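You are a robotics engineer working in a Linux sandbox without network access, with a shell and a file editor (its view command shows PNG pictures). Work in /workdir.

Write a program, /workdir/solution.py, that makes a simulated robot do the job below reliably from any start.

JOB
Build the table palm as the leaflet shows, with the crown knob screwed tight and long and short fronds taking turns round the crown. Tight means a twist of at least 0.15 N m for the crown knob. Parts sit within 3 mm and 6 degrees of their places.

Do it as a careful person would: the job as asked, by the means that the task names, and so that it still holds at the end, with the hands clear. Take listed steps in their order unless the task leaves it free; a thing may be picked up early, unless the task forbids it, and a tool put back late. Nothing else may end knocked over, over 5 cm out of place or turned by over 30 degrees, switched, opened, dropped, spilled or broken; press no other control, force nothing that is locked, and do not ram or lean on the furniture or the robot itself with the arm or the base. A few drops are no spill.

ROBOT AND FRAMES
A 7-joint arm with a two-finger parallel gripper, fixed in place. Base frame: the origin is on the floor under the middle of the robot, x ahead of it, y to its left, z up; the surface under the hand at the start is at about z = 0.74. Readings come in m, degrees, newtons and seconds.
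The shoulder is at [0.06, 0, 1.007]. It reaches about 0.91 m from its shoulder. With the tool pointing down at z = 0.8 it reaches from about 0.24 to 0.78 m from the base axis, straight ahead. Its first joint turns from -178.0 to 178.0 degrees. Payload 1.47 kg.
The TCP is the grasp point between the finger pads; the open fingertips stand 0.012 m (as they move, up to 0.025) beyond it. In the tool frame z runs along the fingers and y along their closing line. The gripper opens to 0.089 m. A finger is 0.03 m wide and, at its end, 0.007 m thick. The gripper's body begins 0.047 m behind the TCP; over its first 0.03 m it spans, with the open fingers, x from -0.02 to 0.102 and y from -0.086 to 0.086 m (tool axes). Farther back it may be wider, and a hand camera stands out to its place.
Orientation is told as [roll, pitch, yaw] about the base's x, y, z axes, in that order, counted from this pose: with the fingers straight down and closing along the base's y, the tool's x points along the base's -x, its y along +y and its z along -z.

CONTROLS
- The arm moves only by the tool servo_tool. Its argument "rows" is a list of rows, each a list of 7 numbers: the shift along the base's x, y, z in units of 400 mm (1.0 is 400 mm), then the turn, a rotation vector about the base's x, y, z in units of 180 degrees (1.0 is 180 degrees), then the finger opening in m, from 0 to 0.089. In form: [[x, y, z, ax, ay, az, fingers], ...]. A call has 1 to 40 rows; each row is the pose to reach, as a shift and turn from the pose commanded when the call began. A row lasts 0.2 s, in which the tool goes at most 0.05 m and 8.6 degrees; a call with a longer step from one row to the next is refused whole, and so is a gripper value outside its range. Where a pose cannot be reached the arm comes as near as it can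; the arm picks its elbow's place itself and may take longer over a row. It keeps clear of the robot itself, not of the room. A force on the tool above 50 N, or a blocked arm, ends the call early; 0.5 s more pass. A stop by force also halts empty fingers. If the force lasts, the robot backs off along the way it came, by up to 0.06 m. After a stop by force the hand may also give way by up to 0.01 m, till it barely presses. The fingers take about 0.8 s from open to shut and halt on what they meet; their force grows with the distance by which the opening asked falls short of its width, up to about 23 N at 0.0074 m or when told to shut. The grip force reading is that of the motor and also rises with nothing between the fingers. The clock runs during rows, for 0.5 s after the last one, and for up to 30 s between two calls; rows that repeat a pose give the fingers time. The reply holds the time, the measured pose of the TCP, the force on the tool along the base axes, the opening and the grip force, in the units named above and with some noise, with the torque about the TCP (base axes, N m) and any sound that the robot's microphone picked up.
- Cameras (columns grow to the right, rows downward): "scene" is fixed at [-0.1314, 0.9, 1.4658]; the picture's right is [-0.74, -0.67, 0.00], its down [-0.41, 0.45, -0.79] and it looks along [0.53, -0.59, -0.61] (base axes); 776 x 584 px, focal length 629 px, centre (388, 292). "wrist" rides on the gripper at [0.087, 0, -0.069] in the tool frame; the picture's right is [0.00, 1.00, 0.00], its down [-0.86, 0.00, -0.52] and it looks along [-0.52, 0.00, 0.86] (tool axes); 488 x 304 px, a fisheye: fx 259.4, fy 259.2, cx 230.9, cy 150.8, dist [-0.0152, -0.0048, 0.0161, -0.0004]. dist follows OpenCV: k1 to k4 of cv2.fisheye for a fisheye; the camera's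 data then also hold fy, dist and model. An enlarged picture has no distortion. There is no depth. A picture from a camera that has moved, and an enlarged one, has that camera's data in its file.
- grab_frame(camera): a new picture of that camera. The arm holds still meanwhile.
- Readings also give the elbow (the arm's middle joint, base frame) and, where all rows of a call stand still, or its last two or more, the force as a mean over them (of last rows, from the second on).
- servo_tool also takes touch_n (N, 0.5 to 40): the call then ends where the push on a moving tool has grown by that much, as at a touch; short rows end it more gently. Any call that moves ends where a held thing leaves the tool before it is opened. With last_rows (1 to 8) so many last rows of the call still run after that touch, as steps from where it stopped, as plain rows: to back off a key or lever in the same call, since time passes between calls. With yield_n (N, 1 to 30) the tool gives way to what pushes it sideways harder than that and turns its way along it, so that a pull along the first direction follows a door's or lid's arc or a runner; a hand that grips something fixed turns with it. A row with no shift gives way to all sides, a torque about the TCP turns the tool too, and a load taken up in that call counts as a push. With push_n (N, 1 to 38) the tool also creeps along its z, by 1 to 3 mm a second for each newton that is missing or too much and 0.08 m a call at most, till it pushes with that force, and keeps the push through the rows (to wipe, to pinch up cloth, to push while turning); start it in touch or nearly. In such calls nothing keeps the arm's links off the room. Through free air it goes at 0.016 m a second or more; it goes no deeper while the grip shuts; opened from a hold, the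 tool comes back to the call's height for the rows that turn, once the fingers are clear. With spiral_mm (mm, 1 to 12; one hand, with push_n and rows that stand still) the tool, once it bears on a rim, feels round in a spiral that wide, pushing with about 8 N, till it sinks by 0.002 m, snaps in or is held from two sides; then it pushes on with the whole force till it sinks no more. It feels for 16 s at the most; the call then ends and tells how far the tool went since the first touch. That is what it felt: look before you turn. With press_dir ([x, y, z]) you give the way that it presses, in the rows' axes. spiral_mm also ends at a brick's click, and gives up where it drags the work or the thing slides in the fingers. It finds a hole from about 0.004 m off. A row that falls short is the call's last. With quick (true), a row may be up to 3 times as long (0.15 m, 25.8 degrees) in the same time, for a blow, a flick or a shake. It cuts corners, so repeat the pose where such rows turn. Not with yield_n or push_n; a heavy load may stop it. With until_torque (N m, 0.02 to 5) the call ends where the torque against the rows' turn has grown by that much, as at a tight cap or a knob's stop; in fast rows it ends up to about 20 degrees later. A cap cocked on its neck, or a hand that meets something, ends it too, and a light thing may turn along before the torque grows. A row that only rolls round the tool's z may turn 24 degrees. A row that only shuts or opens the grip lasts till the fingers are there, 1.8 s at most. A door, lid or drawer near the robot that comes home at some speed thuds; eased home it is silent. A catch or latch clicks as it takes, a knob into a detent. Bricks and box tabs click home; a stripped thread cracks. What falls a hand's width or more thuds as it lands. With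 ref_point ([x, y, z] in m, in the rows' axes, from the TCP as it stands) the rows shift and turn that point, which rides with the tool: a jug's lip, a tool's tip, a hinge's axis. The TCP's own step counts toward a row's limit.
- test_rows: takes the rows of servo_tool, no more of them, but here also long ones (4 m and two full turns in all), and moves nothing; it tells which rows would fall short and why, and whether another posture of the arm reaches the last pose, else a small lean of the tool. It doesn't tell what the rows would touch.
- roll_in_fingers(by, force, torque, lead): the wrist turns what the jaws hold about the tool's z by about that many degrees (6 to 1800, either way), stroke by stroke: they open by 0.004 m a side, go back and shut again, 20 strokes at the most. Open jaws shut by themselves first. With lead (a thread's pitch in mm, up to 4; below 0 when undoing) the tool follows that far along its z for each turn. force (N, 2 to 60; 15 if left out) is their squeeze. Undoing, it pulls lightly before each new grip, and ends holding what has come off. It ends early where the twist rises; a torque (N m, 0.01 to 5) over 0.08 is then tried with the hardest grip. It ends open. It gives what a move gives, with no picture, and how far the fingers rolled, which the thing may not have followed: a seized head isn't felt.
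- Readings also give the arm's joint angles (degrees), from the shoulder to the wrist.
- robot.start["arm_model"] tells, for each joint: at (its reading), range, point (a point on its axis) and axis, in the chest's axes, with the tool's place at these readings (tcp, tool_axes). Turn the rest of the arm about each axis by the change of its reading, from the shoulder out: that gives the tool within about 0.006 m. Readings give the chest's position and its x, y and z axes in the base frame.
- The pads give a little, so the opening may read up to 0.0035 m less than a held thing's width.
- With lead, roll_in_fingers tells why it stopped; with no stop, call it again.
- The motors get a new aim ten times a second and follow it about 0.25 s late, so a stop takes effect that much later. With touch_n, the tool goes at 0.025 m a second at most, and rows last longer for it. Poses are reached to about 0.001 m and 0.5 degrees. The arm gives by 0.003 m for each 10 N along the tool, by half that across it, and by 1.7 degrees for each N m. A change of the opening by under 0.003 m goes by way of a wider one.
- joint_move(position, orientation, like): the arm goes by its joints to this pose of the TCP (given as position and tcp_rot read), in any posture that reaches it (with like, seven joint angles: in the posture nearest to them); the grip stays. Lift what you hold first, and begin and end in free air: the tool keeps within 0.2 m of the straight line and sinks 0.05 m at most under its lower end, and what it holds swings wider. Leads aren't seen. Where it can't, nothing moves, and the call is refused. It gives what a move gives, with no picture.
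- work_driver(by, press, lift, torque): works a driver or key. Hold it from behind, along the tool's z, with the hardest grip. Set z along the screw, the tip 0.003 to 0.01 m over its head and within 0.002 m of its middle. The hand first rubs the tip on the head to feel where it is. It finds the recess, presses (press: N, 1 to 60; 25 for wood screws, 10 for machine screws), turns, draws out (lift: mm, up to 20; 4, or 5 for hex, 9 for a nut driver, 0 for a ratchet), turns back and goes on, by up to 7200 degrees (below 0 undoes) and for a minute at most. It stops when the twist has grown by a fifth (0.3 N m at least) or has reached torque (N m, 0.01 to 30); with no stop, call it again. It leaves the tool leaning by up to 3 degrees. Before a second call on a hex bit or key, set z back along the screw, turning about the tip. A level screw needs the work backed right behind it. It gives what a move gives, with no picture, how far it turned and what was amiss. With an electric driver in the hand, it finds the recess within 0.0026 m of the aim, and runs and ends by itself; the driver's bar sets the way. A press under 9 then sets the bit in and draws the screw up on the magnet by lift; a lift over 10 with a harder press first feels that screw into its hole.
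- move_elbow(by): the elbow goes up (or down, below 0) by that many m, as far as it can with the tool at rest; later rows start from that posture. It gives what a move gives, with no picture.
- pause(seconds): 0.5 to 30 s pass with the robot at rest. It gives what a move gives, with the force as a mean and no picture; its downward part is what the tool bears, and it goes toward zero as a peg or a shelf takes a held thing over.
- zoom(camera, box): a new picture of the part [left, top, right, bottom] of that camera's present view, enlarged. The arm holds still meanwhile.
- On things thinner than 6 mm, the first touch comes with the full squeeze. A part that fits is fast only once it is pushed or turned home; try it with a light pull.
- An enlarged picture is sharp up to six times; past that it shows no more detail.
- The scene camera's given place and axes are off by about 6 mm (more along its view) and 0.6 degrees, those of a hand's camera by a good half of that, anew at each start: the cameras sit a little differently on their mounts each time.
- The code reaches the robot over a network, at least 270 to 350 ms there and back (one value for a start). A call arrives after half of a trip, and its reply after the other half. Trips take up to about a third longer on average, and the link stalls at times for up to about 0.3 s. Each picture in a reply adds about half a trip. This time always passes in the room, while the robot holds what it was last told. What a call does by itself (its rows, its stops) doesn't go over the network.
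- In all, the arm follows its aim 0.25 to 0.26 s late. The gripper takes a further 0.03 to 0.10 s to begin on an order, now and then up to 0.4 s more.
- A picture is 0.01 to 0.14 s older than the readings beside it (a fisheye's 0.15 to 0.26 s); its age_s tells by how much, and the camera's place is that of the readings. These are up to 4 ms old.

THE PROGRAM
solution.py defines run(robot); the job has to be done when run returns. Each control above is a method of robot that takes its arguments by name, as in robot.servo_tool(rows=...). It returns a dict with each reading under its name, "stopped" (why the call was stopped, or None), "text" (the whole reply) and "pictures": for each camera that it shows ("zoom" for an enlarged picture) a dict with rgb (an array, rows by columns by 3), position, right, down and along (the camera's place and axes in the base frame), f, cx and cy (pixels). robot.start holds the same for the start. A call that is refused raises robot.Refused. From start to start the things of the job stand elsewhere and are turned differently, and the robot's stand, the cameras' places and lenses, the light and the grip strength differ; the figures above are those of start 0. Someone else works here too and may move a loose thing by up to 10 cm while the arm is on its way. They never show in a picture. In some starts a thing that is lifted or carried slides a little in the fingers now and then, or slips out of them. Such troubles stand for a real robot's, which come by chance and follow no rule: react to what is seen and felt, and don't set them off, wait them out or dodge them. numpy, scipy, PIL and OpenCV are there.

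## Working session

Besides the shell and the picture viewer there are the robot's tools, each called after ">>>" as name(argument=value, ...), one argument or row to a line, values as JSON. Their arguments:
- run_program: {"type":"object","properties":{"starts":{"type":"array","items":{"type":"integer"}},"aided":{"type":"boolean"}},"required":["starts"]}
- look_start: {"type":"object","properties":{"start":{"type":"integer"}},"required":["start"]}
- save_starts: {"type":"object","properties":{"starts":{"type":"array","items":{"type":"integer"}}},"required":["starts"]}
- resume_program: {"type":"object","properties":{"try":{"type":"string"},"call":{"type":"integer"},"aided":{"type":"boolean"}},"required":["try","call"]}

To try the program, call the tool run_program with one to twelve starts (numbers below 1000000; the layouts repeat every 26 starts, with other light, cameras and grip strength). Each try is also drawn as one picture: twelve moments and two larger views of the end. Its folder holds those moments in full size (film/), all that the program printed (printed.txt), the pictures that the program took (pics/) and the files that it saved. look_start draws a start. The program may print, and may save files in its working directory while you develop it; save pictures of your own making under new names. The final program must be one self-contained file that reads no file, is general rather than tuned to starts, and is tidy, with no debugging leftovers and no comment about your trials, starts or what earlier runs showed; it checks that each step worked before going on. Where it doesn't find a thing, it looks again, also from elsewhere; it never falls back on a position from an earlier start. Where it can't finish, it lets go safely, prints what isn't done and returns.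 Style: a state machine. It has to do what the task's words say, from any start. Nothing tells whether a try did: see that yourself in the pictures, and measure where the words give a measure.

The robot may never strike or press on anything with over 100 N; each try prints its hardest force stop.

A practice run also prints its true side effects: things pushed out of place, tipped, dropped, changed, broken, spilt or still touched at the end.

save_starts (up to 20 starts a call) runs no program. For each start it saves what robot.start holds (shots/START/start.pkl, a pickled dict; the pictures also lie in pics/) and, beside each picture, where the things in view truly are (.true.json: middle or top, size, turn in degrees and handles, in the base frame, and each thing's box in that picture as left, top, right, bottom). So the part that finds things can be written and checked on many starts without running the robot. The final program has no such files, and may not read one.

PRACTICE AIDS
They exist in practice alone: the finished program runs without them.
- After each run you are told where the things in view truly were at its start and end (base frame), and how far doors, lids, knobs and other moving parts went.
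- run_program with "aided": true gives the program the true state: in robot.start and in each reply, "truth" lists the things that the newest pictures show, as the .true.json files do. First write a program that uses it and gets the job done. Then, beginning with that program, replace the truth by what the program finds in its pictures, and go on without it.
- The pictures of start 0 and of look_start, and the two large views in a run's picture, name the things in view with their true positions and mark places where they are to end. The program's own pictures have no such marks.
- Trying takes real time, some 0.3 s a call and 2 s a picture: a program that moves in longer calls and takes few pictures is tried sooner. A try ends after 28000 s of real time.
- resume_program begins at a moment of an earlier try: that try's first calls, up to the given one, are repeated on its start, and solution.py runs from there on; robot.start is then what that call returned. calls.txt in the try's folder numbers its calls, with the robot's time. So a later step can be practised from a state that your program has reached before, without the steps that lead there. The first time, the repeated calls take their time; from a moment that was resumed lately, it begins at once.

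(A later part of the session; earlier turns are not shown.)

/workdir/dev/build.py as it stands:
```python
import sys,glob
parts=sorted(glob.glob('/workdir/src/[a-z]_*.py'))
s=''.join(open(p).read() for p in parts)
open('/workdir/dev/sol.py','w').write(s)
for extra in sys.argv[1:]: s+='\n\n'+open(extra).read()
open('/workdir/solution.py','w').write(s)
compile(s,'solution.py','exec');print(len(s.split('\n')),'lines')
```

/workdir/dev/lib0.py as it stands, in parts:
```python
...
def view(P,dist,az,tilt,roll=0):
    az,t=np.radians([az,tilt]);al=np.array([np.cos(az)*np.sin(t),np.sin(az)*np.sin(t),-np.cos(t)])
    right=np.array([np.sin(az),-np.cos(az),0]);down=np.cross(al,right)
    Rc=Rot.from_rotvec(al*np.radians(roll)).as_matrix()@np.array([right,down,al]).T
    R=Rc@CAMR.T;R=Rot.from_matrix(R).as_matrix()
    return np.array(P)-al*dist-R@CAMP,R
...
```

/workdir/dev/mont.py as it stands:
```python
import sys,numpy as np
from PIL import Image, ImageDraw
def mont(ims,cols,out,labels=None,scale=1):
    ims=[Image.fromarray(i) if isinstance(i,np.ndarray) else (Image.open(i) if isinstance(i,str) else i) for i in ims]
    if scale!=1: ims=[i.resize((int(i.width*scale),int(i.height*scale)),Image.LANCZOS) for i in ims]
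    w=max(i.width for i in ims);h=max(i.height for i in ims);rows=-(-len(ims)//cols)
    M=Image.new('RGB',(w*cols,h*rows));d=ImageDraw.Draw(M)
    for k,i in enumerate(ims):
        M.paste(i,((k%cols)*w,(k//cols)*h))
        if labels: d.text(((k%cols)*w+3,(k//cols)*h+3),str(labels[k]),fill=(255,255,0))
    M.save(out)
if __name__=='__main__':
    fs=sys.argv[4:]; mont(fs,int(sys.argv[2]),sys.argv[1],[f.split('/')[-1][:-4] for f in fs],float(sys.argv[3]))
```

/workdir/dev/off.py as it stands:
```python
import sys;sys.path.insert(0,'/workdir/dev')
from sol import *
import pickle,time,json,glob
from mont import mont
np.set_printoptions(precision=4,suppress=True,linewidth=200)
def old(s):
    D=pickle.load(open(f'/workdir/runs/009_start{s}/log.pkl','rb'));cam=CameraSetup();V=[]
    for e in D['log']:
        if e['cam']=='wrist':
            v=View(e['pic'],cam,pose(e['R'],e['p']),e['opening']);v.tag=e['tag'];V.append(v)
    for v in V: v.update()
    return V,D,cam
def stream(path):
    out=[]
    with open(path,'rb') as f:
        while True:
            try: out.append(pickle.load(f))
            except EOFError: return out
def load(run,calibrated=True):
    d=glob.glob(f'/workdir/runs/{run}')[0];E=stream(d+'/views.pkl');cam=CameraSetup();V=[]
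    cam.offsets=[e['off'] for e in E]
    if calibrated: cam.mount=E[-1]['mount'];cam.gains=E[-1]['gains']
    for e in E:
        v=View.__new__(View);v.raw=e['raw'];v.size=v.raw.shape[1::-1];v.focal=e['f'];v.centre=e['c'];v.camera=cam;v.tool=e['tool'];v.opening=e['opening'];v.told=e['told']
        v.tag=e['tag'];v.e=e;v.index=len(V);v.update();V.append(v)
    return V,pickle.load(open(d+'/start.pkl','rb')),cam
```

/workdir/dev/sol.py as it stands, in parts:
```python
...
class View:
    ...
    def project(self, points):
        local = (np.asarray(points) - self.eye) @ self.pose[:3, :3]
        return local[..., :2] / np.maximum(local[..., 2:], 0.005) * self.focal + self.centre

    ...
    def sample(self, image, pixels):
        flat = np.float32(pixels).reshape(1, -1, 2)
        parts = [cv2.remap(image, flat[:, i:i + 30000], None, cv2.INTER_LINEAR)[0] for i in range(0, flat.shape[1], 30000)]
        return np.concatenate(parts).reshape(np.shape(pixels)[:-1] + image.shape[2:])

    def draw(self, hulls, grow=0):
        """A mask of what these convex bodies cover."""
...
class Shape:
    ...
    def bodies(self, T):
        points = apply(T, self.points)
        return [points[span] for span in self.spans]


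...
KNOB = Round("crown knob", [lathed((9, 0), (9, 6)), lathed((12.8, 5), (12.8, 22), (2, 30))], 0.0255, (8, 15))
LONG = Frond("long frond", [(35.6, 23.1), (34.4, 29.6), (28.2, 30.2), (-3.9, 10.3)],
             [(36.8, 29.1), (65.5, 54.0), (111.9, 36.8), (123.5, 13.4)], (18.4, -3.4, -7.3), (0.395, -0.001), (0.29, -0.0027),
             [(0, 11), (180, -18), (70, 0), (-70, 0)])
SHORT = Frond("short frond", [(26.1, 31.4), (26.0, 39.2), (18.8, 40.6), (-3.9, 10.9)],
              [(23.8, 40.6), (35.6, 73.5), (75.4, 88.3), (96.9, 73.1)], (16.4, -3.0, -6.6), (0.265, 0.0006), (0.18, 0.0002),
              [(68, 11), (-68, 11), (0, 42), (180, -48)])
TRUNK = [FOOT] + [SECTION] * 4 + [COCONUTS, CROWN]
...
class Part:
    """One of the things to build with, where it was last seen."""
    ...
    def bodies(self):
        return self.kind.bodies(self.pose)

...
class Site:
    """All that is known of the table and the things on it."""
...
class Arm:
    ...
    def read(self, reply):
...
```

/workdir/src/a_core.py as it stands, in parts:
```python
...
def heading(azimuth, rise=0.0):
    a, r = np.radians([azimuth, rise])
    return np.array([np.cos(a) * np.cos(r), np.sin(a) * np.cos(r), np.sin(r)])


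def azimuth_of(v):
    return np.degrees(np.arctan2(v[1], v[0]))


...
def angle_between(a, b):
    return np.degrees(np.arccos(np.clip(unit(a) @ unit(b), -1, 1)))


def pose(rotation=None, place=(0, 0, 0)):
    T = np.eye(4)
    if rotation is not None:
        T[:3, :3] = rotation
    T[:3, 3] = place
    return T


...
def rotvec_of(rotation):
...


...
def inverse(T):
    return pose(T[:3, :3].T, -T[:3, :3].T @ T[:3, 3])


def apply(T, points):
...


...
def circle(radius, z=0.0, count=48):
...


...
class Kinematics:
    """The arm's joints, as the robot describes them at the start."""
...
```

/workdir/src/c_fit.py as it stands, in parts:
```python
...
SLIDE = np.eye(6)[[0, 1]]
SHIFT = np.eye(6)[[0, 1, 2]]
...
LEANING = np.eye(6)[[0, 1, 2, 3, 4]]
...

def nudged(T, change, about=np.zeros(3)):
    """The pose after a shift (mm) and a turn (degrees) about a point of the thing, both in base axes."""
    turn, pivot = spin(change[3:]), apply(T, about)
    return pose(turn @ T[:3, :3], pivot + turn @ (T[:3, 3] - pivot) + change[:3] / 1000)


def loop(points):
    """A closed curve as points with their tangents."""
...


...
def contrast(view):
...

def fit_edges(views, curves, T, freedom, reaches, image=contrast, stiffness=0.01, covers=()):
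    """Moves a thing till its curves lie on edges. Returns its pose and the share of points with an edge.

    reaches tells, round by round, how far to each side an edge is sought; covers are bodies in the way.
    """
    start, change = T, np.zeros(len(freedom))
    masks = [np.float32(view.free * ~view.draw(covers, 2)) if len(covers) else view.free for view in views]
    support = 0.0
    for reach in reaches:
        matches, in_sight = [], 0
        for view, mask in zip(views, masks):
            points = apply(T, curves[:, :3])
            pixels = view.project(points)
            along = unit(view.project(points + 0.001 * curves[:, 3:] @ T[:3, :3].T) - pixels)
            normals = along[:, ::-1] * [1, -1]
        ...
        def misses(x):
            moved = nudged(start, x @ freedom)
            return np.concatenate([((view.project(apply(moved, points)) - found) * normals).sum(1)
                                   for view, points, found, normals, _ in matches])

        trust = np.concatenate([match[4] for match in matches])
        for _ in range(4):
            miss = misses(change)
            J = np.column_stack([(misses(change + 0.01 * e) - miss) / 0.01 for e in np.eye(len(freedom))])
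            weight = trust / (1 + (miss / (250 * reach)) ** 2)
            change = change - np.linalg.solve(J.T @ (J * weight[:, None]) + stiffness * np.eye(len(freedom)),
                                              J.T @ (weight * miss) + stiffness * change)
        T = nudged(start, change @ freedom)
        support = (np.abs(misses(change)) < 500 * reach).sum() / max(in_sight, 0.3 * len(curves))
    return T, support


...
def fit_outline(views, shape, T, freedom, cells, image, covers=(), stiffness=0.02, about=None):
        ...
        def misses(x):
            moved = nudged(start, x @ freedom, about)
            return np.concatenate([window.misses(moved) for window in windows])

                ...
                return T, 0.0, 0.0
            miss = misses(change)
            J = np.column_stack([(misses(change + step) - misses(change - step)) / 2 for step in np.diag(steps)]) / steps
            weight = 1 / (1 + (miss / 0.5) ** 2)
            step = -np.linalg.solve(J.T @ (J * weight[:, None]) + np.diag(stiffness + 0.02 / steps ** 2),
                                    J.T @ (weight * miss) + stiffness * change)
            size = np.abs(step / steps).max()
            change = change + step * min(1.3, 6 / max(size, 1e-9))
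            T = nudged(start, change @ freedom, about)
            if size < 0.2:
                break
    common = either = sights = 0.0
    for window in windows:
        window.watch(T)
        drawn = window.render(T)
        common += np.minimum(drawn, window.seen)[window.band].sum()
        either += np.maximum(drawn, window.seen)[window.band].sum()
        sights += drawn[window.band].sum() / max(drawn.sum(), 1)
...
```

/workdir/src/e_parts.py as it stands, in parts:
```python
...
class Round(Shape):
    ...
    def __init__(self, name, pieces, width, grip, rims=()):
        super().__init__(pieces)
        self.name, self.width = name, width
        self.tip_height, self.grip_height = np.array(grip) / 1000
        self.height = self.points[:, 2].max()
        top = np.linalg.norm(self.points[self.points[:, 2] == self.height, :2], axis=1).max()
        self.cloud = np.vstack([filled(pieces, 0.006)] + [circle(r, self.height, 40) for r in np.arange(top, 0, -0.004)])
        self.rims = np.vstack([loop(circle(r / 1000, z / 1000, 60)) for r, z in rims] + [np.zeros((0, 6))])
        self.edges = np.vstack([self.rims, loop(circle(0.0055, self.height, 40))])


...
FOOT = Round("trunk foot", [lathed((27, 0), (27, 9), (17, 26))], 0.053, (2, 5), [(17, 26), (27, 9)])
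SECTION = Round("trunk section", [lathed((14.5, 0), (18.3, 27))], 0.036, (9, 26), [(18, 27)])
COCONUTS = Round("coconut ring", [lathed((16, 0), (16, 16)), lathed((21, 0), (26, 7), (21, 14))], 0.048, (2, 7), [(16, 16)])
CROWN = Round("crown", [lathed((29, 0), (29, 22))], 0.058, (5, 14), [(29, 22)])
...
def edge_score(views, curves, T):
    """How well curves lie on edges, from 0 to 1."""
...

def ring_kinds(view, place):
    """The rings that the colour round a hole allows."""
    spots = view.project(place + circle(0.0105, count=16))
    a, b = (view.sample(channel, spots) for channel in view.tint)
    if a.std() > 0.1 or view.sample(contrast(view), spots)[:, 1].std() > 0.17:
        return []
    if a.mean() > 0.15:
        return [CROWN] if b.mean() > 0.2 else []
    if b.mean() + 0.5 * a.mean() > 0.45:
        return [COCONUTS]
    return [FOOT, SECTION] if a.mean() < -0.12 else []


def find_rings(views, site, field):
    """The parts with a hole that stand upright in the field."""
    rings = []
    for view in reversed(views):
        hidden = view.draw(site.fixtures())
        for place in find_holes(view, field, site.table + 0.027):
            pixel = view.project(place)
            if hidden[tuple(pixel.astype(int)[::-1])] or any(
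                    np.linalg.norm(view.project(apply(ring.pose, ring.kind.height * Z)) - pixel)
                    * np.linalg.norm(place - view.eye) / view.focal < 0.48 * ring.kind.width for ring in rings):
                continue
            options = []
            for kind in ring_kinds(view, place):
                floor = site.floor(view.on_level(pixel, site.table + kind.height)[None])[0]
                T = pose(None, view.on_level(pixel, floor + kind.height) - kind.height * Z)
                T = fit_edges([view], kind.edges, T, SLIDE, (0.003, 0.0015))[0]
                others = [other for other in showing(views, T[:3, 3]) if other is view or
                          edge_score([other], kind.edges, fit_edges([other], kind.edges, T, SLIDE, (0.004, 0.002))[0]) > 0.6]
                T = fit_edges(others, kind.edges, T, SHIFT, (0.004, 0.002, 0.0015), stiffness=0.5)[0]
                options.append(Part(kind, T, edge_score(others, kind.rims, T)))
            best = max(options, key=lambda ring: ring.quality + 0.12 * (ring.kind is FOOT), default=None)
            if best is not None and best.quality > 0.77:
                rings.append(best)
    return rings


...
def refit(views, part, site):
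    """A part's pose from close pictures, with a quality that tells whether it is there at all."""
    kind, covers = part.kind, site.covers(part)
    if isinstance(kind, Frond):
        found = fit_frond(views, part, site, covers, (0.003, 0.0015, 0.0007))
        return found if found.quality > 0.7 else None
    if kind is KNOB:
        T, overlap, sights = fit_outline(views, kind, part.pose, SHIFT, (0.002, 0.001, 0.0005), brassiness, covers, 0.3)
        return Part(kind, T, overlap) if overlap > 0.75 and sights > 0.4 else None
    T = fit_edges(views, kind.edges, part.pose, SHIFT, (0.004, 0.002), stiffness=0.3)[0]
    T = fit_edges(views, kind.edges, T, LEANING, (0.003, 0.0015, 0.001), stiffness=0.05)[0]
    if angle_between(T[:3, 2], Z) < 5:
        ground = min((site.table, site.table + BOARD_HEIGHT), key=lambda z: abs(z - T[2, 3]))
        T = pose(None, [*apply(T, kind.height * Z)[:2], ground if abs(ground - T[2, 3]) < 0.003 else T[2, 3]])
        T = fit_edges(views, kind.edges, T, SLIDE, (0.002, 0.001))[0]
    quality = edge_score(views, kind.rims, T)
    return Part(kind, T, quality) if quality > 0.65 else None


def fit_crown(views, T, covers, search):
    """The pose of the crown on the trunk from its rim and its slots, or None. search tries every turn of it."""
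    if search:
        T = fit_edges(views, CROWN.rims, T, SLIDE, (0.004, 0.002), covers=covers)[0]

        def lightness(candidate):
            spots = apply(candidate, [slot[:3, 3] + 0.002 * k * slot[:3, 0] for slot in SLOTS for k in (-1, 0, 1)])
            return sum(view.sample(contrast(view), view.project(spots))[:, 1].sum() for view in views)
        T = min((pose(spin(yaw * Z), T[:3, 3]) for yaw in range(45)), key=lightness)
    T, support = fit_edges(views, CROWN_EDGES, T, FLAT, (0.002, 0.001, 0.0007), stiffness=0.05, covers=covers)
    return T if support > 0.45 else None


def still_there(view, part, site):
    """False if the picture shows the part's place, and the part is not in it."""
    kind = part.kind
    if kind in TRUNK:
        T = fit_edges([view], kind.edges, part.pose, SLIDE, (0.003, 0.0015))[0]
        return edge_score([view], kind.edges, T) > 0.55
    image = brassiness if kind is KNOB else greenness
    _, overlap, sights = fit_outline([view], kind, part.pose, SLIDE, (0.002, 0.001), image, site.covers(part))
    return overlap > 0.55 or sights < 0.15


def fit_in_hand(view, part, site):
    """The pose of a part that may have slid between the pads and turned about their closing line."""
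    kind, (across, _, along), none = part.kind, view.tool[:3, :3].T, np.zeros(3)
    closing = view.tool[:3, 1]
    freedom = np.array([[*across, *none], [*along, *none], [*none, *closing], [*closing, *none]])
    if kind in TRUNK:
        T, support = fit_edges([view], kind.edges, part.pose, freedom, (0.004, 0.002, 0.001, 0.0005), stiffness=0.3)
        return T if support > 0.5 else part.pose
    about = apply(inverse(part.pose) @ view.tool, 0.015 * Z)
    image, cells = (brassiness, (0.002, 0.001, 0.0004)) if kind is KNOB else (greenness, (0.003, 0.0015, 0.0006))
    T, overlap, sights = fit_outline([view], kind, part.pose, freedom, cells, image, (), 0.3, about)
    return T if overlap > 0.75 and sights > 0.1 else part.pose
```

>>> run_program(
  starts=[1,3,9],
  aided=true,
)

```text
start 1: the program ran to its end; ended at 1499 s after 690 calls; force stops 0; side effects: none; picture: runs/013_start1/film.png
truly, at the start (base frame, m): weighted palm pot middle [0.639, 0.137, 0.851], turned -112.0 degrees; trunk foot middle [0.569, 0.37, 0.761], turned 113.0 degrees; trunk section middle [0.633, 0.459, 0.753], turned 127.0 degrees; trunk section middle [0.494, 0.596, 0.753], turned 72.0 degrees; trunk section middle [0.345, 0.44, 0.753], turned 54.0 degrees; trunk section middle [0.575, 0.583, 0.753], turned -106.0 degrees; coconut ring middle [0.351, 0.534, 0.748], turned -97.0 degrees; slotted crown middle [0.446, 0.504, 0.759], turned 6.0 degrees; long frond middle [0.418, 0.169, 0.757], turned 165.0 degrees; short frond middle [0.557, -0.098, 0.794], turned 1.0 degrees; long frond middle [0.43, -0.165, 0.775], turned 1.0 degrees; short frond middle [0.417, -0.1, 0.794], turned 1.0 degrees; long frond middle [0.568, -0.279, 0.757], turned -13.0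 degrees; short frond middle [0.556, -0.033, 0.794], turned 1.0 degrees; long frond middle [0.431, -0.23, 0.775], turned 1.0 degrees; short frond middle [0.558, -0.163, 0.794], turned 1.0 degrees
truly, at the end (base frame, m): weighted palm pot middle [0.639, 0.137, 0.851], turned -111.0 degrees; trunk foot middle [0.639, 0.137, 0.791], turned 112.0 degrees; trunk section middle [0.633, 0.459, 0.753], turned 127.0 degrees; trunk section middle [0.639, 0.137, 0.844], turned 69.0 degrees; trunk section middle [0.639, 0.138, 0.817], turned 61.0 degrees; trunk section middle [0.575, 0.583, 0.753], turned -106.0 degrees; coconut ring middle [0.351, 0.534, 0.748], turned -97.0 degrees; slotted crown middle [0.446, 0.504, 0.759], turned 6.0 degrees; long frond middle [0.418, 0.169, 0.757], turned 165.0 degrees; short frond middle [0.557, -0.098, 0.794], turned 1.0 degrees; long frond middle [0.43, -0.165, 0.775], turned 1.0 degrees; short frond middle [0.417, -0.1, 0.794], turned 1.0 degrees; long frond middle [0.568, -0.279, 0.757], turned -13.0 degrees; short frond middle [0.556, -0.033, 0.794], turned 1.0 degrees; long frond middle [0.431, -0.23, 0.775], turned 1.0 degrees; short frond middle [0.558, -0.163, 0.794], turned 1.0 degrees
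inspect: the trunk section is not where it was
pick: the trunk section has been moved
check_trunk: the trunk section is not seen on the trunk
inspect: the trunk section is not where it was
pick: the trunk section is not where it was
pick: the trunk section has been moved
pick: the trunk section is not where it was
pick: the trunk section is not where it was
check_trunk: the trunk section is not seen on the trunk
pick: the trunk section has been moved
inspect: the trunk section is not where it was
pick: the trunk section is not where it was
inspect: the trunk section is not where it was
Not done: trunk section, trunk section, trunk section, trunk section, coconut ring, crown, crown knob, long frond, long frond, long frond, long frond, short frond, short frond, short frond, short frond

start 3: the program ran to its end; ended at 1206 s after 647 calls; force stops 0; side effects: none; picture: runs/013_start3/film.png
truly, at the start (base frame, m): weighted palm pot middle [0.636, 0.201, 0.851], turned 85.0 degrees; trunk foot middle [0.333, 0.57, 0.753], turned -115.0 degrees; trunk section middle [0.616, 0.564, 0.753], turned 113.0 degrees; trunk section middle [0.613, 0.329, 0.753], turned -17.0 degrees; trunk section middle [0.371, 0.257, 0.753], turned 173.0 degrees; trunk section middle [0.421, 0.577, 0.761], turned -79.0 degrees; coconut ring middle [0.322, 0.481, 0.748], turned 43.0 degrees; slotted crown middle [0.544, 0.586, 0.759], turned 9.0 degrees; long frond middle [0.423, 0.009, 0.775], turned 4.0 degrees; short frond middle [0.385, 0.129, 0.749], turned 130.0 degrees; long frond middle [0.433, -0.121, 0.775], turned 4.0 degrees; short frond middle [0.415, -0.057, 0.794], turned 4.0 degrees; long frond middle [0.577, -0.175, 0.775], turned 4.0 degrees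; short frond middle [0.55, 0.019, 0.794], turned 4.0 degrees; long frond middle [0.438, -0.186, 0.775], turned 4.0 degrees; short frond middle [0.56, -0.111, 0.794], turned 4.0 degrees
truly, at the end (base frame, m): weighted palm pot middle [0.633, 0.203, 0.851], turned 88.0 degrees; trunk foot middle [0.633, 0.203, 0.791], turned -109.0 degrees; trunk section middle [0.616, 0.564, 0.753], turned 113.0 degrees; trunk section middle [0.613, 0.329, 0.753], turned -17.0 degrees; trunk section middle [0.371, 0.257, 0.753], turned 173.0 degrees; trunk section middle [0.421, 0.577, 0.761], turned -79.0 degrees; coconut ring middle [0.322, 0.481, 0.748], turned 43.0 degrees; slotted crown middle [0.544, 0.586, 0.759], turned 9.0 degrees; long frond middle [0.423, 0.009, 0.775], turned 4.0 degrees; short frond middle [0.385, 0.129, 0.749], turned 130.0 degrees; long frond middle [0.433, -0.121, 0.775], turned 4.0 degrees; short frond middle [0.415, -0.057, 0.794], turned 4.0 degrees; long frond middle [0.577, -0.175, 0.775], turned 4.0 degrees; short frond middle [0.55, 0.019, 0.794], turned 4.0 degrees; long frond middle [0.438, -0.186, 0.775], turned 4.0 degrees; short frond middle [0.56, -0.111, 0.794], turned 4.0 degrees
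check_trunk: the trunk foot is not seen on the trunk
choose: no trunk foot is in sight and in reach
choose: no trunk foot is in sight and in reach
choose: no trunk foot is in sight and in reach
choose: no trunk foot is in sight and in reach
choose: no trunk foot is in sight and in reach
choose: no trunk foot is in sight and in reach
choose: no trunk foot is in sight and in reach
choose: no trunk foot is in sight and in reach
choose: no trunk foot is in sight and in reach
choose: no trunk foot is in sight and in reach
choose: no trunk foot is in sight and in reach
choose: no trunk foot is in sight and in reach
Not done: trunk foot, trunk section, trunk section, trunk section, trunk section, coconut ring, crown, crown knob, long frond, long frond, long frond, long frond, short frond, short frond, short frond, short frond

start 9: the program ran to its end; ended at 1482 s after 844 calls; force stops 0; side effects: none; picture: runs/013_start9/film.png
truly, at the start (base frame, m): weighted palm pot middle [0.665, 0.182, 0.851], turned -38.0 degrees; trunk foot middle [0.523, 0.378, 0.761], turned -170.0 degrees; trunk section middle [0.634, 0.574, 0.753], turned -106.0 degrees; trunk section middle [0.645, 0.426, 0.753], turned -39.0 degrees; trunk section middle [0.474, 0.145, 0.753], turned 125.0 degrees; trunk section middle [0.453, 0.532, 0.761], turned -165.0 degrees; coconut ring middle [0.333, 0.498, 0.748], turned 72.0 degrees; slotted crown middle [0.339, 0.343, 0.751], turned -130.0 degrees; long frond middle [0.446, 0.021, 0.775], turned -4.0 degrees; short frond middle [0.335, 0.161, 0.75], turned 118.0 degrees; long frond middle [0.437, -0.109, 0.775], turned -4.0 degrees; short frond middle [0.429, -0.043, 0.794], turned -4.0 degrees; long frond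 middle [0.562, -0.222, 0.769], turned 151.0 degrees; short frond middle [0.573, 0.012, 0.794], turned -4.0 degrees; long frond middle [0.356, -0.272, 0.768], turned -49.0 degrees; short frond middle [0.564, -0.118, 0.794], turned -4.0 degrees
truly, at the end (base frame, m): weighted palm pot middle [0.665, 0.181, 0.851], turned -36.0 degrees; trunk foot middle [0.665, 0.181, 0.791], turned -167.0 degrees; trunk section middle [0.634, 0.574, 0.753], turned -106.0 degrees; trunk section middle [0.665, 0.181, 0.871], turned -33.0 degrees; trunk section middle [0.665, 0.181, 0.817], turned 129.0 degrees; trunk section middle [0.665, 0.181, 0.844], turned -162.0 degrees; coconut ring middle [0.333, 0.498, 0.748], turned 72.0 degrees; slotted crown middle [0.339, 0.343, 0.751], turned -130.0 degrees; long frond middle [0.446, 0.021, 0.775], turned -4.0 degrees; short frond middle [0.335, 0.161, 0.75], turned 118.0 degrees; long frond middle [0.437, -0.109, 0.775], turned -4.0 degrees; short frond middle [0.429, -0.043, 0.794], turned -4.0 degrees; long frond middle [0.562, -0.222, 0.769], turned 151.0 degrees; short frond middle [0.573, 0.012, 0.794], turned -4.0 degrees; long frond middle [0.356, -0.272, 0.768], turned -49.0 degrees; short frond middle [0.564, -0.118, 0.794], turned -4.0 degrees
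pick: the trunk foot has been moved
check_trunk: the trunk section is not seen on the trunk
pick: the trunk section has been moved
check_trunk: the trunk section is not seen on the trunk
inspect: the trunk section is not where it was
pick: the trunk section has been moved
inspect: the trunk section is not where it was
inspect: the trunk section is not where it was
survey: the pot has not stayed in one place
inspect: the trunk section is not where it was
inspect: the trunk section is not where it was
check_trunk: the trunk section is not seen on the trunk
inspect: the trunk section is not where it was
inspect: the trunk section is not where it was
Not done: trunk section, trunk section, trunk section, trunk section, coconut ring, crown, crown knob, long frond, long frond, long frond, long frond, short frond, short frond, short frond, short frond
```

```bash
cd /workdir; head -48 runs/013_start1/notes.txt | cut -c1-230; echo; sed -n 1,22p runs/013_start3/notes.txt | cut -c1-230; grep -h "thread" runs/013_start3/calls.log | cut -c1-330
```

```text
[0 v0] >> survey  t 0.0
[38 v11] >> calibrate  t 45.9
[64 v19] >> map_table  t 87.6
[64 v19]    map [('cocori', 0.92), ('crowcr', 1.0), ('crowkn', 0.87), ('longfr', 0.91), ('longfr', 0.92), ('longfr', 0.92), ('longfr', 0.93), ('shorfr', 0.93), ('shorfr', 0.93), ('shorfr', 0.93), ('shorfr', 0.94), ('trunfo', 1.0),
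[64 v19] >> choose  t 87.6
[64 v19] >> inspect trunk foot t 87.6
[67 v20]    refit q0.96 moved 1.6 [568.6 369.6 747.7] yaw0 tilt0.0 | truth d[-0.4 -0.4 -0.3] yaw113 tilt0
[67 v20] >> pick trunk foot t 110.3
[67 v20]    plan thread cost 1.6 tilt 0/0 tip [0. 0. 2.] x [0.5 0.9 0. ] goal [638.8 136.6 961.7] yaw0 tilt0.0
[70 v21]    refit q0.87 moved 0.2 [568.4 369.7 747.7] yaw0 tilt0.0 | truth d[-0.6 -0.3 -0.3] yaw113 tilt0
[76 v21]    width 0.054
[76 v21] >> thread trunk foot t 126.8
[79 v22]    inhand  [0.3 0.  0.1] [ 0.  -0.2  0. ]  | truth d[-0.3 -0.6  0.1] yaw113 tilt0
[81 v23]    pot [ 0.  -0.3  0. ]
[88 v23] >> check_trunk trunk foot t 145.7
[90 v24] >> choose trunk foot t 146.8
[90 v24] >> inspect trunk section t 146.8
[93 v25]    refit None
[93 v25] !! inspect Lost the trunk section is not where it was
[93 v25] >> recover trunk section t 152.7
[93 v25] >> survey trunk section t 152.7
[135 v36]    pot [-1.3 -1.9  0. ]
[135 v36] >> map_table trunk section t 222.9
[135 v36]    map [('cocori', 0.91), ('crowcr', 1.0), ('crowkn', 0.87), ('longfr', 0.91), ('longfr', 0.92), ('longfr', 0.92), ('longfr', 0.92), ('shorfr', 0.93), ('shorfr', 0.93), ('shorfr', 0.94), ('shorfr', 0.94), ('trunse', 0.9)
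[135 v36] >> choose trunk section t 222.9
[135 v36] >> inspect trunk section t 222.9
[138 v37]    refit q0.99 moved 8.8 [342.9 443.5 747.7] yaw0 tilt0.0 | truth d[-2.1  3.5  8.2] yaw54 tilt0
[138 v37] >> pick trunk section t 243.3
[138 v37]    plan thread cost 0.9 tilt 0/0 tip [0. 0. 9.] x [1. 0. 0.] goal [638.7 136.1 961.7] yaw0 tilt0.0
[141 v38] !! pick Lost the trunk section has been moved
[141 v38] >> recover trunk section t 249.5
[141 v38] >> survey trunk section t 249.5
[183 v49]    pot [ 0.9 -1.9  0. ]
[183 v49] >> map_table trunk section t 334.5
[183 v49]    map [('cocori', 0.93), ('crowcr', 1.0), ('crowkn', 0.88), ('longfr', 0.92), ('longfr', 0.92), ('longfr', 0.92), ('longfr', 0.92), ('shorfr', 0.93), ('shorfr', 0.93), ('shorfr', 0.94), ('shorfr', 0.94), ('trunse', 0.94
[183 v49] >> choose trunk section t 334.5
[183 v49] >> inspect trunk section t 334.5
[188 v50]    refit q0.80 moved 5.3 [347.  440.8 744.3] yaw0 tilt0.0 | truth d[2.  0.8 4.8] yaw54 tilt0
[188 v50] >> pick trunk section t 362.4
[188 v50]    plan thread cost 1.2 tilt 0/0 tip [0. 0. 9.] x [0.9 0.5 0. ] goal [638.9 136.1 961.7] yaw0 tilt0.0
[191 v51]    refit q0.70 moved 0.6 [347.5 440.9 743.9] yaw0 tilt0.0 | truth d[2.5 0.9 4.4] yaw54 tilt0
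[198 v51]    width 0.0365
[198 v51] >> thread trunk section t 379.1
[201 v52]    inhand REJECTED [0. 0. 0.] [0. 0. 0.]  | truth d[2.6 1.6 4.4] yaw54 tilt0
[203 v53]    pot [-0.1  0.6  0. ]
[212 v53] >> check_trunk trunk section t 409.0
[220 v56] !! check_trunk Lost the trunk section is not seen on the trunk
[220 v56] >> recover trunk section t 425.2

[0 v0] >> survey  t 0.0
[44 v11] >> calibrate  t 54.0
[76 v19] >> map_table  t 102.4
[76 v19]    map [('cocori', 0.93), ('crowcr', 1.0), ('crowkn', 0.87), ('longfr', 0.93), ('longfr', 0.93), ('longfr', 0.93), ('longfr', 0.94), ('shorfr', 0.92), ('shorfr', 0.93), ('shorfr', 0.94), ('shorfr', 0.94), ('trunfo', 0.97)
[76 v19] >> choose  t 102.4
[76 v19] >> inspect trunk foot t 102.4
[79 v20]    refit q0.93 moved 0.5 [333.9 569.7 740. ] yaw0 tilt0.0 | truth d[ 0.9 -0.3 -0. ] yaw-115 tilt0
[79 v20] >> pick trunk foot t 127.7
[79 v20]    plan thread cost 1.7 tilt 0/0 tip [0. 0. 2.] x [1. 0. 0.] goal [636.1 201.1 962. ] yaw0 tilt0.0
[84 v21]    refit q0.89 moved 0.1 [333.8 569.7 740. ] yaw0 tilt0.0 | truth d[ 0.8 -0.3 -0. ] yaw-115 tilt0
[91 v21]    width 0.0529
[91 v21] >> thread trunk foot t 147.3
[94 v22]    inhand  [0.2 0.5 0.2] [ 0.  -0.2 -0. ]  | truth d[-0.2 -1.1  0.2] yaw-114 tilt1
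[96 v23]    pot [-0.1 -0.2  0. ]
[104 v23] >> check_trunk trunk foot t 190.8
[114 v26] !! check_trunk Lost the trunk foot is not seen on the trunk
[114 v26] >> recover trunk foot t 205.7
[114 v26] >> survey trunk foot t 205.7
[160 v37]    pot [-0.6 -1.3  0. ]
[160 v37] >> map_table trunk foot t 265.6
[160 v37]    map [('cocori', 0.91), ('crowcr', 1.0), ('crowkn', 0.9), ('longfr', 0.93), ('longfr', 0.93), ('longfr', 0.94), ('longfr', 0.94), ('shorfr', 0.93), ('shorfr', 0.93), ('shorfr', 0.94), ('shorfr', 0.94), ('trunse', 0.88)
[160 v37] >> choose trunk foot t 265.6
92 thread servo_tool {'rows': 20} t 152.4 [0.6356, 0.2024, 1.0093] [-0.2, -0.3, -179.4] F [-0.8, -0.6, -0.7] M [-0.05, -0.02, -0.01] w 0.0529 20.8  ["joints allow a turn about the tool's z of: [150.0, -220.0]"]
93 thread servo_tool {'rows': 1} t 153.4 [0.6355, 0.2026, 1.0095] [-0.2, -0.3, -179.4] F [0.15, -0.06, 0.06] M [-0.01, 0.0, -0.03] w 0.0529 20.0  ["joints allow a turn about the tool's z of: [150.0, -220.0]"]
94 thread zoom {'camera': 'wrist', 'box': [124, 146, 339, 304]} t None None None F None M None w None None  
95 thread servo_tool {'rows': 1} t 155.0 [0.6355, 0.2026, 1.0095] [-0.2, -0.3, -179.4] F [-0.1, -0.05, -0.6] M [-0.03, 0.0, -0.02] w 0.0529 20.5  ["joints allow a turn about the tool's z of: [150.0, -220.0]"]
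96 thread zoom {'camera': 'wrist', 'box': [160, 8, 306, 154]} t None None None F None M None w None None  
97 thread servo_tool {'rows': 1} t 156.7 [0.6394, 0.2012, 0.9933] [-0.4, 0.2, -179.3] F [-0.3, -0.2, -0.4] M [0.01, 0.0, 0.0] w 0.0529 20.4  ["joints allow a turn about the tool's z of: [150.0, -220.0]"]
98 thread servo_tool {'rows': 2} t 157.9 [0.6366, 0.2015, 0.991] [0.1, 0.4, -179.3] F [0.2, 0.4, -0.1] M [0.0, -0.02, 0.01] w 0.0529 20.5  ["joints allow a turn about the tool's z of: [150.0, -220.0]"]
99 thread servo_tool {'rows': 18, 'touch_n': 3} t 160.5 [0.636, 0.2017, 0.968] [0.1, 0.4, -179.4] F [1.7, -1.2, -0.7] M [-0.05, -0.02, 0.02] w 0.0529 21.1 STOP stopped in row 8: the force on the tool changed by as much as was asked; the commanded pose now lies on the row's line, as far along as the tool got ["joints allow a turn
100 thread servo_tool {'rows': 2, 'push_n': 6, 'spiral_mm': 3, 'press_dir': [0, 0, -1]} t 185.4 [0.6336, 0.2027, 0.9155] [0.0, 0.5, 179.9] F [1.98, -0.16, 4.17] M [-0.01, -0.09, 0.09] w 0.0529 20.6  ["joints allow a turn about the tool's z of: [150.0, -220.0]", 'the tool went since the first touch: [-0.0024, 0.0008, 0.0]']
101 thread servo_tool {'rows': 2, 'touch_n': 3} t 186.7 [0.6335, 0.2029, 0.9155] [0.0, 0.6, -179.7] F [-1.0, -0.5, -0.5] M [0.02, -0.04, -0.03] w 0.0529 21.1 STOP stopped in row 2: the force on the tool changed by as much as was asked; the commanded pose now lies on the row's line, as far along as the tool got ["joints allow a t
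102 thread servo_tool {'rows': 2} t 188.1 [0.6335, 0.2029, 0.9155] [0.0, 0.7, -179.7] F [0.06, -0.08, 0.0] M [-0.03, -0.02, -0.04] w 0.067 0.1  ["joints allow a turn about the tool's z of: [150.0, -220.0]", 'heard: thud']
103 thread servo_tool {'rows': 3} t 189.6 [0.6339, 0.2023, 0.9364] [-0.1, 0.7, -179.7] F [-1.2, 0.5, 0.8] M [0.01, 0.01, 0.01] w 0.067 0.0  ["joints allow a turn about the tool's z of: [150.0, -220.0]"]
104 thread servo_tool {'rows': 2} t 190.8 [0.6329, 0.2006, 1.0238] [-0.1, 0.7, -179.7] F [0.8, -0.7, 1.2] M [0.01, 0.0, 0.01] w 0.067 0.0  ["joints allow a turn about the tool's z of: [150.0, -220.0]"]
```

```bash
cd /workdir/dev; cat >> off.py <<'E'
KINDS={k.name:k for k in TRUNK+[KNOB,LONG,SHORT]}
def states(run):
    d=glob.glob(f'/workdir/runs/{run}')[0];st=pickle.load(open(d+'/start.pkl','rb'));out=[]
    for name,call,nv,table,pot,leaflet,rack,boards,loose,built,part,inh,goal in stream(d+'/states.pkl'):
        s=Site(table,Kinematics(st).shoulder);s.pot,s.leaflet,s.rack,s.boards=pot,leaflet,rack,boards
        s.loose=[Part(KINDS[n],T) for n,T in loose];s.built=[Part(KINDS[n],T) for n,T in built]
        p=None if not part else next((q for q in s.loose if q.kind.name==part[0] and np.allclose(q.pose,part[1])),Part(KINDS[part[0]],part[1]))
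        out.append(dict(name=name,call=call,view=nv,site=s,part=p,in_hand=inh,goal=goal))
    return out
def overlay(v,pts=(),size=None,colour=(255,0,0),gamma=1):
    im=(255*(v.raw/255)**gamma).astype(np.uint8).copy()
    for P in pts:
        for q in v.project(P): cv2.circle(im,tuple(int(x) for x in q.clip(-999,999).round()),1,colour,-1)
    return im
def outline(v,kind,T,im=None,colour=(255,0,0)):
    im=v.raw.copy() if im is None else im
    c,_=cv2.findContours(np.uint8(v.draw(kind.bodies(T))),cv2.RETR_LIST,cv2.CHAIN_APPROX_NONE);cv2.drawContours(im,c,-1,colour,1);return im
E
python - <<'E'
import sys;sys.path.insert(0,'/workdir/dev')
from off import *
V,st,cam=load('013_start1');V3,_,_=load('013_start3')
L=[V[i] for i in (24,36,37,49,50,51,53,54,55)]+[V3[i] for i in (21,23,24,25)]+[V[19],V[20]]
mont([v.raw for v in L],5,'/workdir/pics/m.png',[f'{v.index} {v.tag}' for v in L],0.62)
E
```

```text
(no output)
```

View /workdir/pics/m.png

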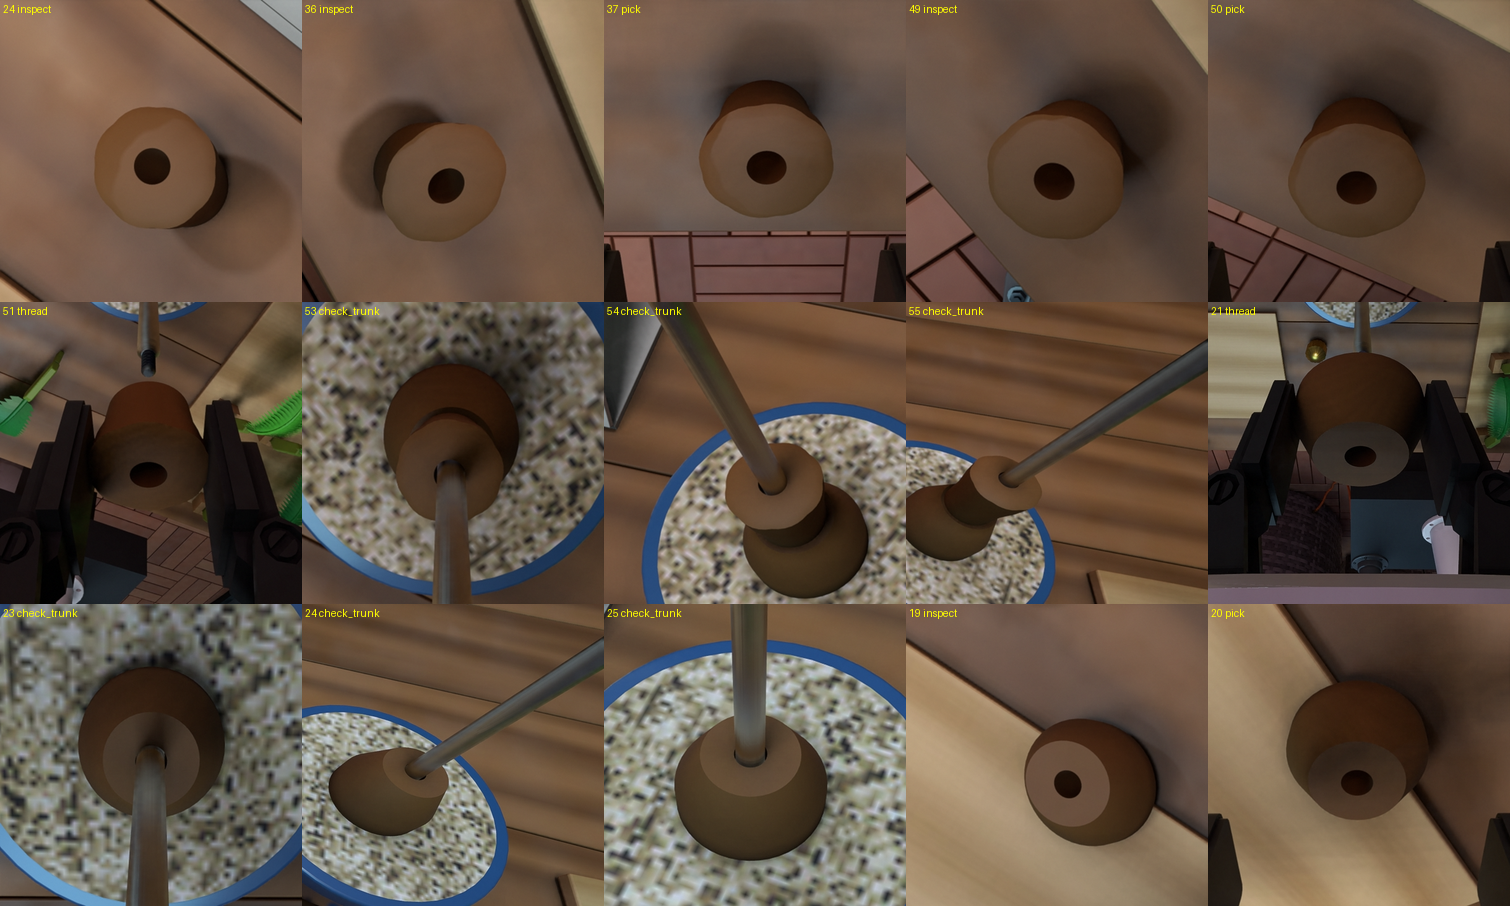

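```bash
cd /workdir; python - <<'E'
p='src/e_parts.py'; s=open(p).read()
s=s.replace('''        self.edges = np.vstack([self.rims, loop(circle(0.0055, self.height, 40))])
''','''        self.hole = loop(circle(0.0055, self.height, 60))
        self.edges = np.vstack([self.rims, self.hole])
''')
a=s.index('def ring_kinds('); b=s.index('def find_rings(')
s=s[:a]+'''def ring_kinds(view, points):
    """The rings whose colour these points all have."""
    spots = view.project(points)
    a, b = (view.sample(channel, spots) for channel in view.tint)
    if a.std() > 0.1 or view.sample(contrast(view), spots)[:, 1].std() > 0.17:
        return []
    if a.mean() > 0.15:
        return [CROWN] if b.mean() > 0.2 else []
    if b.mean() + 0.5 * a.mean() > 0.45:
        return [COCONUTS]
    return [FOOT, SECTION] if a.mean() < -0.12 else []


'''+s[b:]
s=s.replace('for kind in ring_kinds(view, place):','for kind in ring_kinds(view, place + circle(0.0105, count=16)):')
a=s.index("    T = fit_edges(views, kind.edges, part.pose, SHIFT, (0.004, 0.002), stiffness=0.3)[0]"); b=s.index('def fit_crown(')
s=s[:a]+'''    T = fit_edges(views, kind.hole, part.pose, SHIFT, (0.004, 0.003, 0.0015), stiffness=0.05)[0]
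    T = fit_edges(views, kind.edges if kind is CROWN else kind.hole, T, LEANING, (0.002, 0.001, 0.0006), stiffness=0.002)[0]
    if angle_between(T[:3, 2], Z) < 5:
        T = pose(None, apply(T, kind.height * Z) - kind.height * Z)
    quality = min(edge_score([view], kind.hole, T) for view in views)
    return Part(kind, T, quality) if quality > 0.7 else None


def on_trunk(view, part):
    """Whether the far side of the part's top shows its colour, and what lies beyond it does not."""
    top = apply(part.pose, part.kind.height * Z)
    arc = np.array([heading(azimuth_of(top - view.eye) + turn) for turn in range(-50, 51, 5)])
    return part.kind in ring_kinds(view, top + 0.012 * arc) and \\
        part.kind not in ring_kinds(view, top + (part.kind.width / 2 + 0.007) * arc)


'''+s[b:]
s=s.replace('''        T = fit_edges([view], kind.edges, part.pose, SLIDE, (0.003, 0.0015))[0]
        return edge_score([view], kind.edges, T) > 0.55''','''        T = fit_edges([view], kind.hole, part.pose, SLIDE, (0.003, 0.0015))[0]
        return edge_score([view], kind.hole, T) > 0.7''')
s=s.replace("T, support = fit_edges([view], kind.edges, part.pose, freedom, (0.004, 0.002, 0.001, 0.0005), stiffness=0.3)","T, support = fit_edges([view], kind.hole, part.pose, freedom, (0.004, 0.003, 0.0015, 0.0006), stiffness=0.05)")
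open(p,'w').write(s)
p='src/c_fit.py'; s=open(p).read()
s=s.replace('''def fit_edges(views, curves, T, freedom, reaches, image=contrast, stiffness=0.01, covers=()):''','''def fit_edges(views, curves, T, freedom, reaches, image=contrast, stiffness=0.01, covers=()):''')
s=s.replace("    start, change = T, np.zeros(len(freedom))\n    masks = [np.float32(view.free * ~view.draw(covers, 2))","    start, change, about = T, np.zeros(len(freedom)), curves[:, :3].mean(0)\n    masks = [np.float32(view.free * ~view.draw(covers, 2))")
s=s.replace("            moved = nudged(start, x @ freedom)\n            return np.concatenate([((view","            moved = nudged(start, x @ freedom, about)\n            return np.concatenate([((view")
s=s.replace("        T = nudged(start, change @ freedom)\n        support","        T = nudged(start, change @ freedom, about)\n        support")
s=s.replace("def nudged(T, change, about=np.zeros(3)):","def nudged(T, change, about):")
open(p,'w').write(s)
E
python dev/build.py; cd dev; cat > t14.py <<'E'
from off import *
def tr(v,p):
    T=v.e['truth'];t=min(T,key=lambda t:np.linalg.norm(p.middle-t['centre']));return ((p.middle-t['centre'])*1000).round(1),t['tilt']
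for run in ('013_start1','013_start3','013_start9'):
    V,st,cam=load(run);S=states(run);last=None
    for i,s in enumerate(S[:-1]):
        n=S[i+1]['view']-s['view'];vs=V[s['view']:s['view']+n];p=s['part']
        if s['name']=='inspect' and S[i+1]['name']=='pick' and S[i+2]['view']>S[i+1]['view']:
            vs=V[s['view']:s['view']+2];r=refit(vs,p,s['site'])
            if r: T=fit_edges(vs,p.kind.hole,r.pose,LEANING,(.001,.0006),stiffness=.002)[0];last=r
            print(run,s['view'],p.kind.name,r and (round(r.quality,2),round(r.pose[2,3],4),tr(vs[0],r),round(angle_between(T[:3,2],Z),1)),'apart',round(angle_between(*(v.eye-p.middle for v in vs))))
        if s['name']=='thread':
            h=Part(p.kind,vs[0].tool@s['in_hand']);T=fit_in_hand(vs[0],h,s['site']);a=inverse(vs[0].tool)
            print('   inhand',T is h.pose,(((a@T)[:3,3]-(a@h.pose)[:3,3])*1000).round(1),rotvec_of((a@T)[:3,:3]@(a@h.pose)[:3,:3].T).round(1),tr(vs[0],Part(p.kind,T)))
        if s['name']=='check_trunk':
            t=max((t for t in vs[0].e['truth'] if 'trunk' in t['name']),key=lambda t:t['centre'][2]);c=np.array(t['centre'])-p.kind.height/2*Z
            print('   ontrunk',[(on_trunk(v,Part(p.kind,pose(None,c))),on_trunk(v,Part(SECTION,pose(None,c+p.kind.height*Z))),on_trunk(v,Part(p.kind,pose(None,c-.027*Z))),round(angle_between(v.eye-c,Z))) for v in vs])
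E
python t14.py
```

```text
2021 lines
013_start1 19 trunk foot (np.float64(1.0), np.float64(0.7476), (array([-0.6, -0.3, -0.4]), 0), np.float64(1.9)) apart 48
   inhand False [ 0.5  0.1 -0.1] [ 0.  -0.2 -0. ] (array([-0.1, -0.4,  0.3]), 0)
   ontrunk [(False, False, False, 16)]
013_start1 36 trunk section (np.float64(1.0), np.float64(0.74), (array([-0.1, -0.7,  0.5]), 0), np.float64(0.7)) apart 47
013_start1 49 trunk section (np.float64(1.0), np.float64(0.7392), (array([-0.4, -0.7, -0.3]), 0), np.float64(0.2)) apart 7
   inhand False [-0.2 -0.   2.8] [ 0.   1.4 -0. ] (array([2.1, 1.5, 1.8]), 0)
   ontrunk [(True, False, False, 17), (True, False, False, 31), (False, False, True, 51)]
013_start1 79 trunk section (np.float64(1.0), np.float64(0.7395), (array([-0.2, -0.5,  0. ]), 0), np.float64(0.9)) apart 36
013_start1 92 trunk section (np.float64(1.0), np.float64(0.7395), (array([-0.2, -0.2,  0. ]), 0), np.float64(1.0)) apart 42
013_start1 105 trunk section (np.float64(1.0), np.float64(0.7393), (array([-0.1, -0.5, -0.2]), 0), np.float64(0.9)) apart 46
013_start1 118 trunk section (np.float64(1.0), np.float64(0.7398), (array([-0.3, -0.4,  0.3]), 0), np.float64(1.0)) apart 58
013_start1 131 trunk section (np.float64(1.0), np.float64(0.7401), (array([-0.4, -0.7,  0.6]), 0), np.float64(1.3)) apart 23
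   inhand False [ 0.5 -0.1  0.3] [-0.   0.5  0. ] (array([ 0.5, -0.9, -0.1]), 0)
   ontrunk [(True, False, False, 21), (False, False, True, 34), (False, False, True, 55)]
013_start1 149 trunk section (np.float64(1.0), np.float64(0.739), (array([ 0.4, -0.7, -0.5]), 0), np.float64(0.8)) apart 31
013_start1 174 trunk section (np.float64(1.0), np.float64(0.7396), (array([ 0.3, -0.5,  0.1]), 0), np.float64(0.6)) apart 32
013_start3 19 trunk foot (np.float64(1.0), np.float64(0.7405), (array([ 0.9, -0.4,  0.5]), 0), np.float64(0.4)) apart 27
   inhand False [0.4 0.8 0.5] [-0.   0.1  0. ] (array([-0.2, -1.1,  0.2]), 1)
   ontrunk [(True, True, True, 15), (False, False, False, 52), (False, False, True, 32)]
013_start9 19 trunk foot None apart 25
013_start9 32 trunk foot (np.float64(1.0), np.float64(0.7475), (array([-0.3, -0. , -0.5]), 0), np.float64(0.4)) apart 53
   inhand False [-0.  -0.1  0.4] [-0.   0.5 -0. ] (array([-0.5,  0.1, -1.1]), 0)
   ontrunk [(True, False, True, 14)]
013_start9 37 trunk section (np.float64(1.0), np.float64(0.7409), (array([1. , 0.1, 1.4]), 0), np.float64(0.9)) apart 10
   inhand False [-1.1 -0.3 -0. ] [ 0.   0.4 -0. ] (array([ 0. ,  0.2, -0.1]), 1)
   ontrunk [(True, False, False, 16), (True, False, False, 33), (False, False, True, 52)]
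013_start9 55 trunk section (np.float64(1.0), np.float64(0.7476), (array([-0.1,  0.3,  0.1]), 0), np.float64(0.0)) apart 48
013_start9 68 trunk section (np.float64(1.0), np.float64(0.7477), (array([-0.1,  0.3,  0.2]), 0), np.float64(0.2)) apart 45
   inhand False [0.4 0.2 0. ] [-0.   0.2  0. ] (array([ 0.6,  0.1, -0.1]), 0)
   ontrunk [(True, False, False, 17), (False, False, True, 56), (False, False, True, 35)]
013_start9 98 trunk section (np.float64(1.0), np.float64(0.7397), (array([ 0.1, -0.5,  0.2]), 0), np.float64(0.7)) apart 40
013_start9 170 trunk section (np.float64(1.0), np.float64(0.7398), (array([ 0.1, -0.4,  0.3]), 0), np.float64(0.1)) apart 47
   inhand False [ 0.2 -0.3  0.7] [ 0.   0.3 -0. ] (array([ 0.5, -0.2,  0.1]), 1)
   ontrunk [(True, False, False, 16), (False, False, True, 61), (False, False, True, 61)]
```

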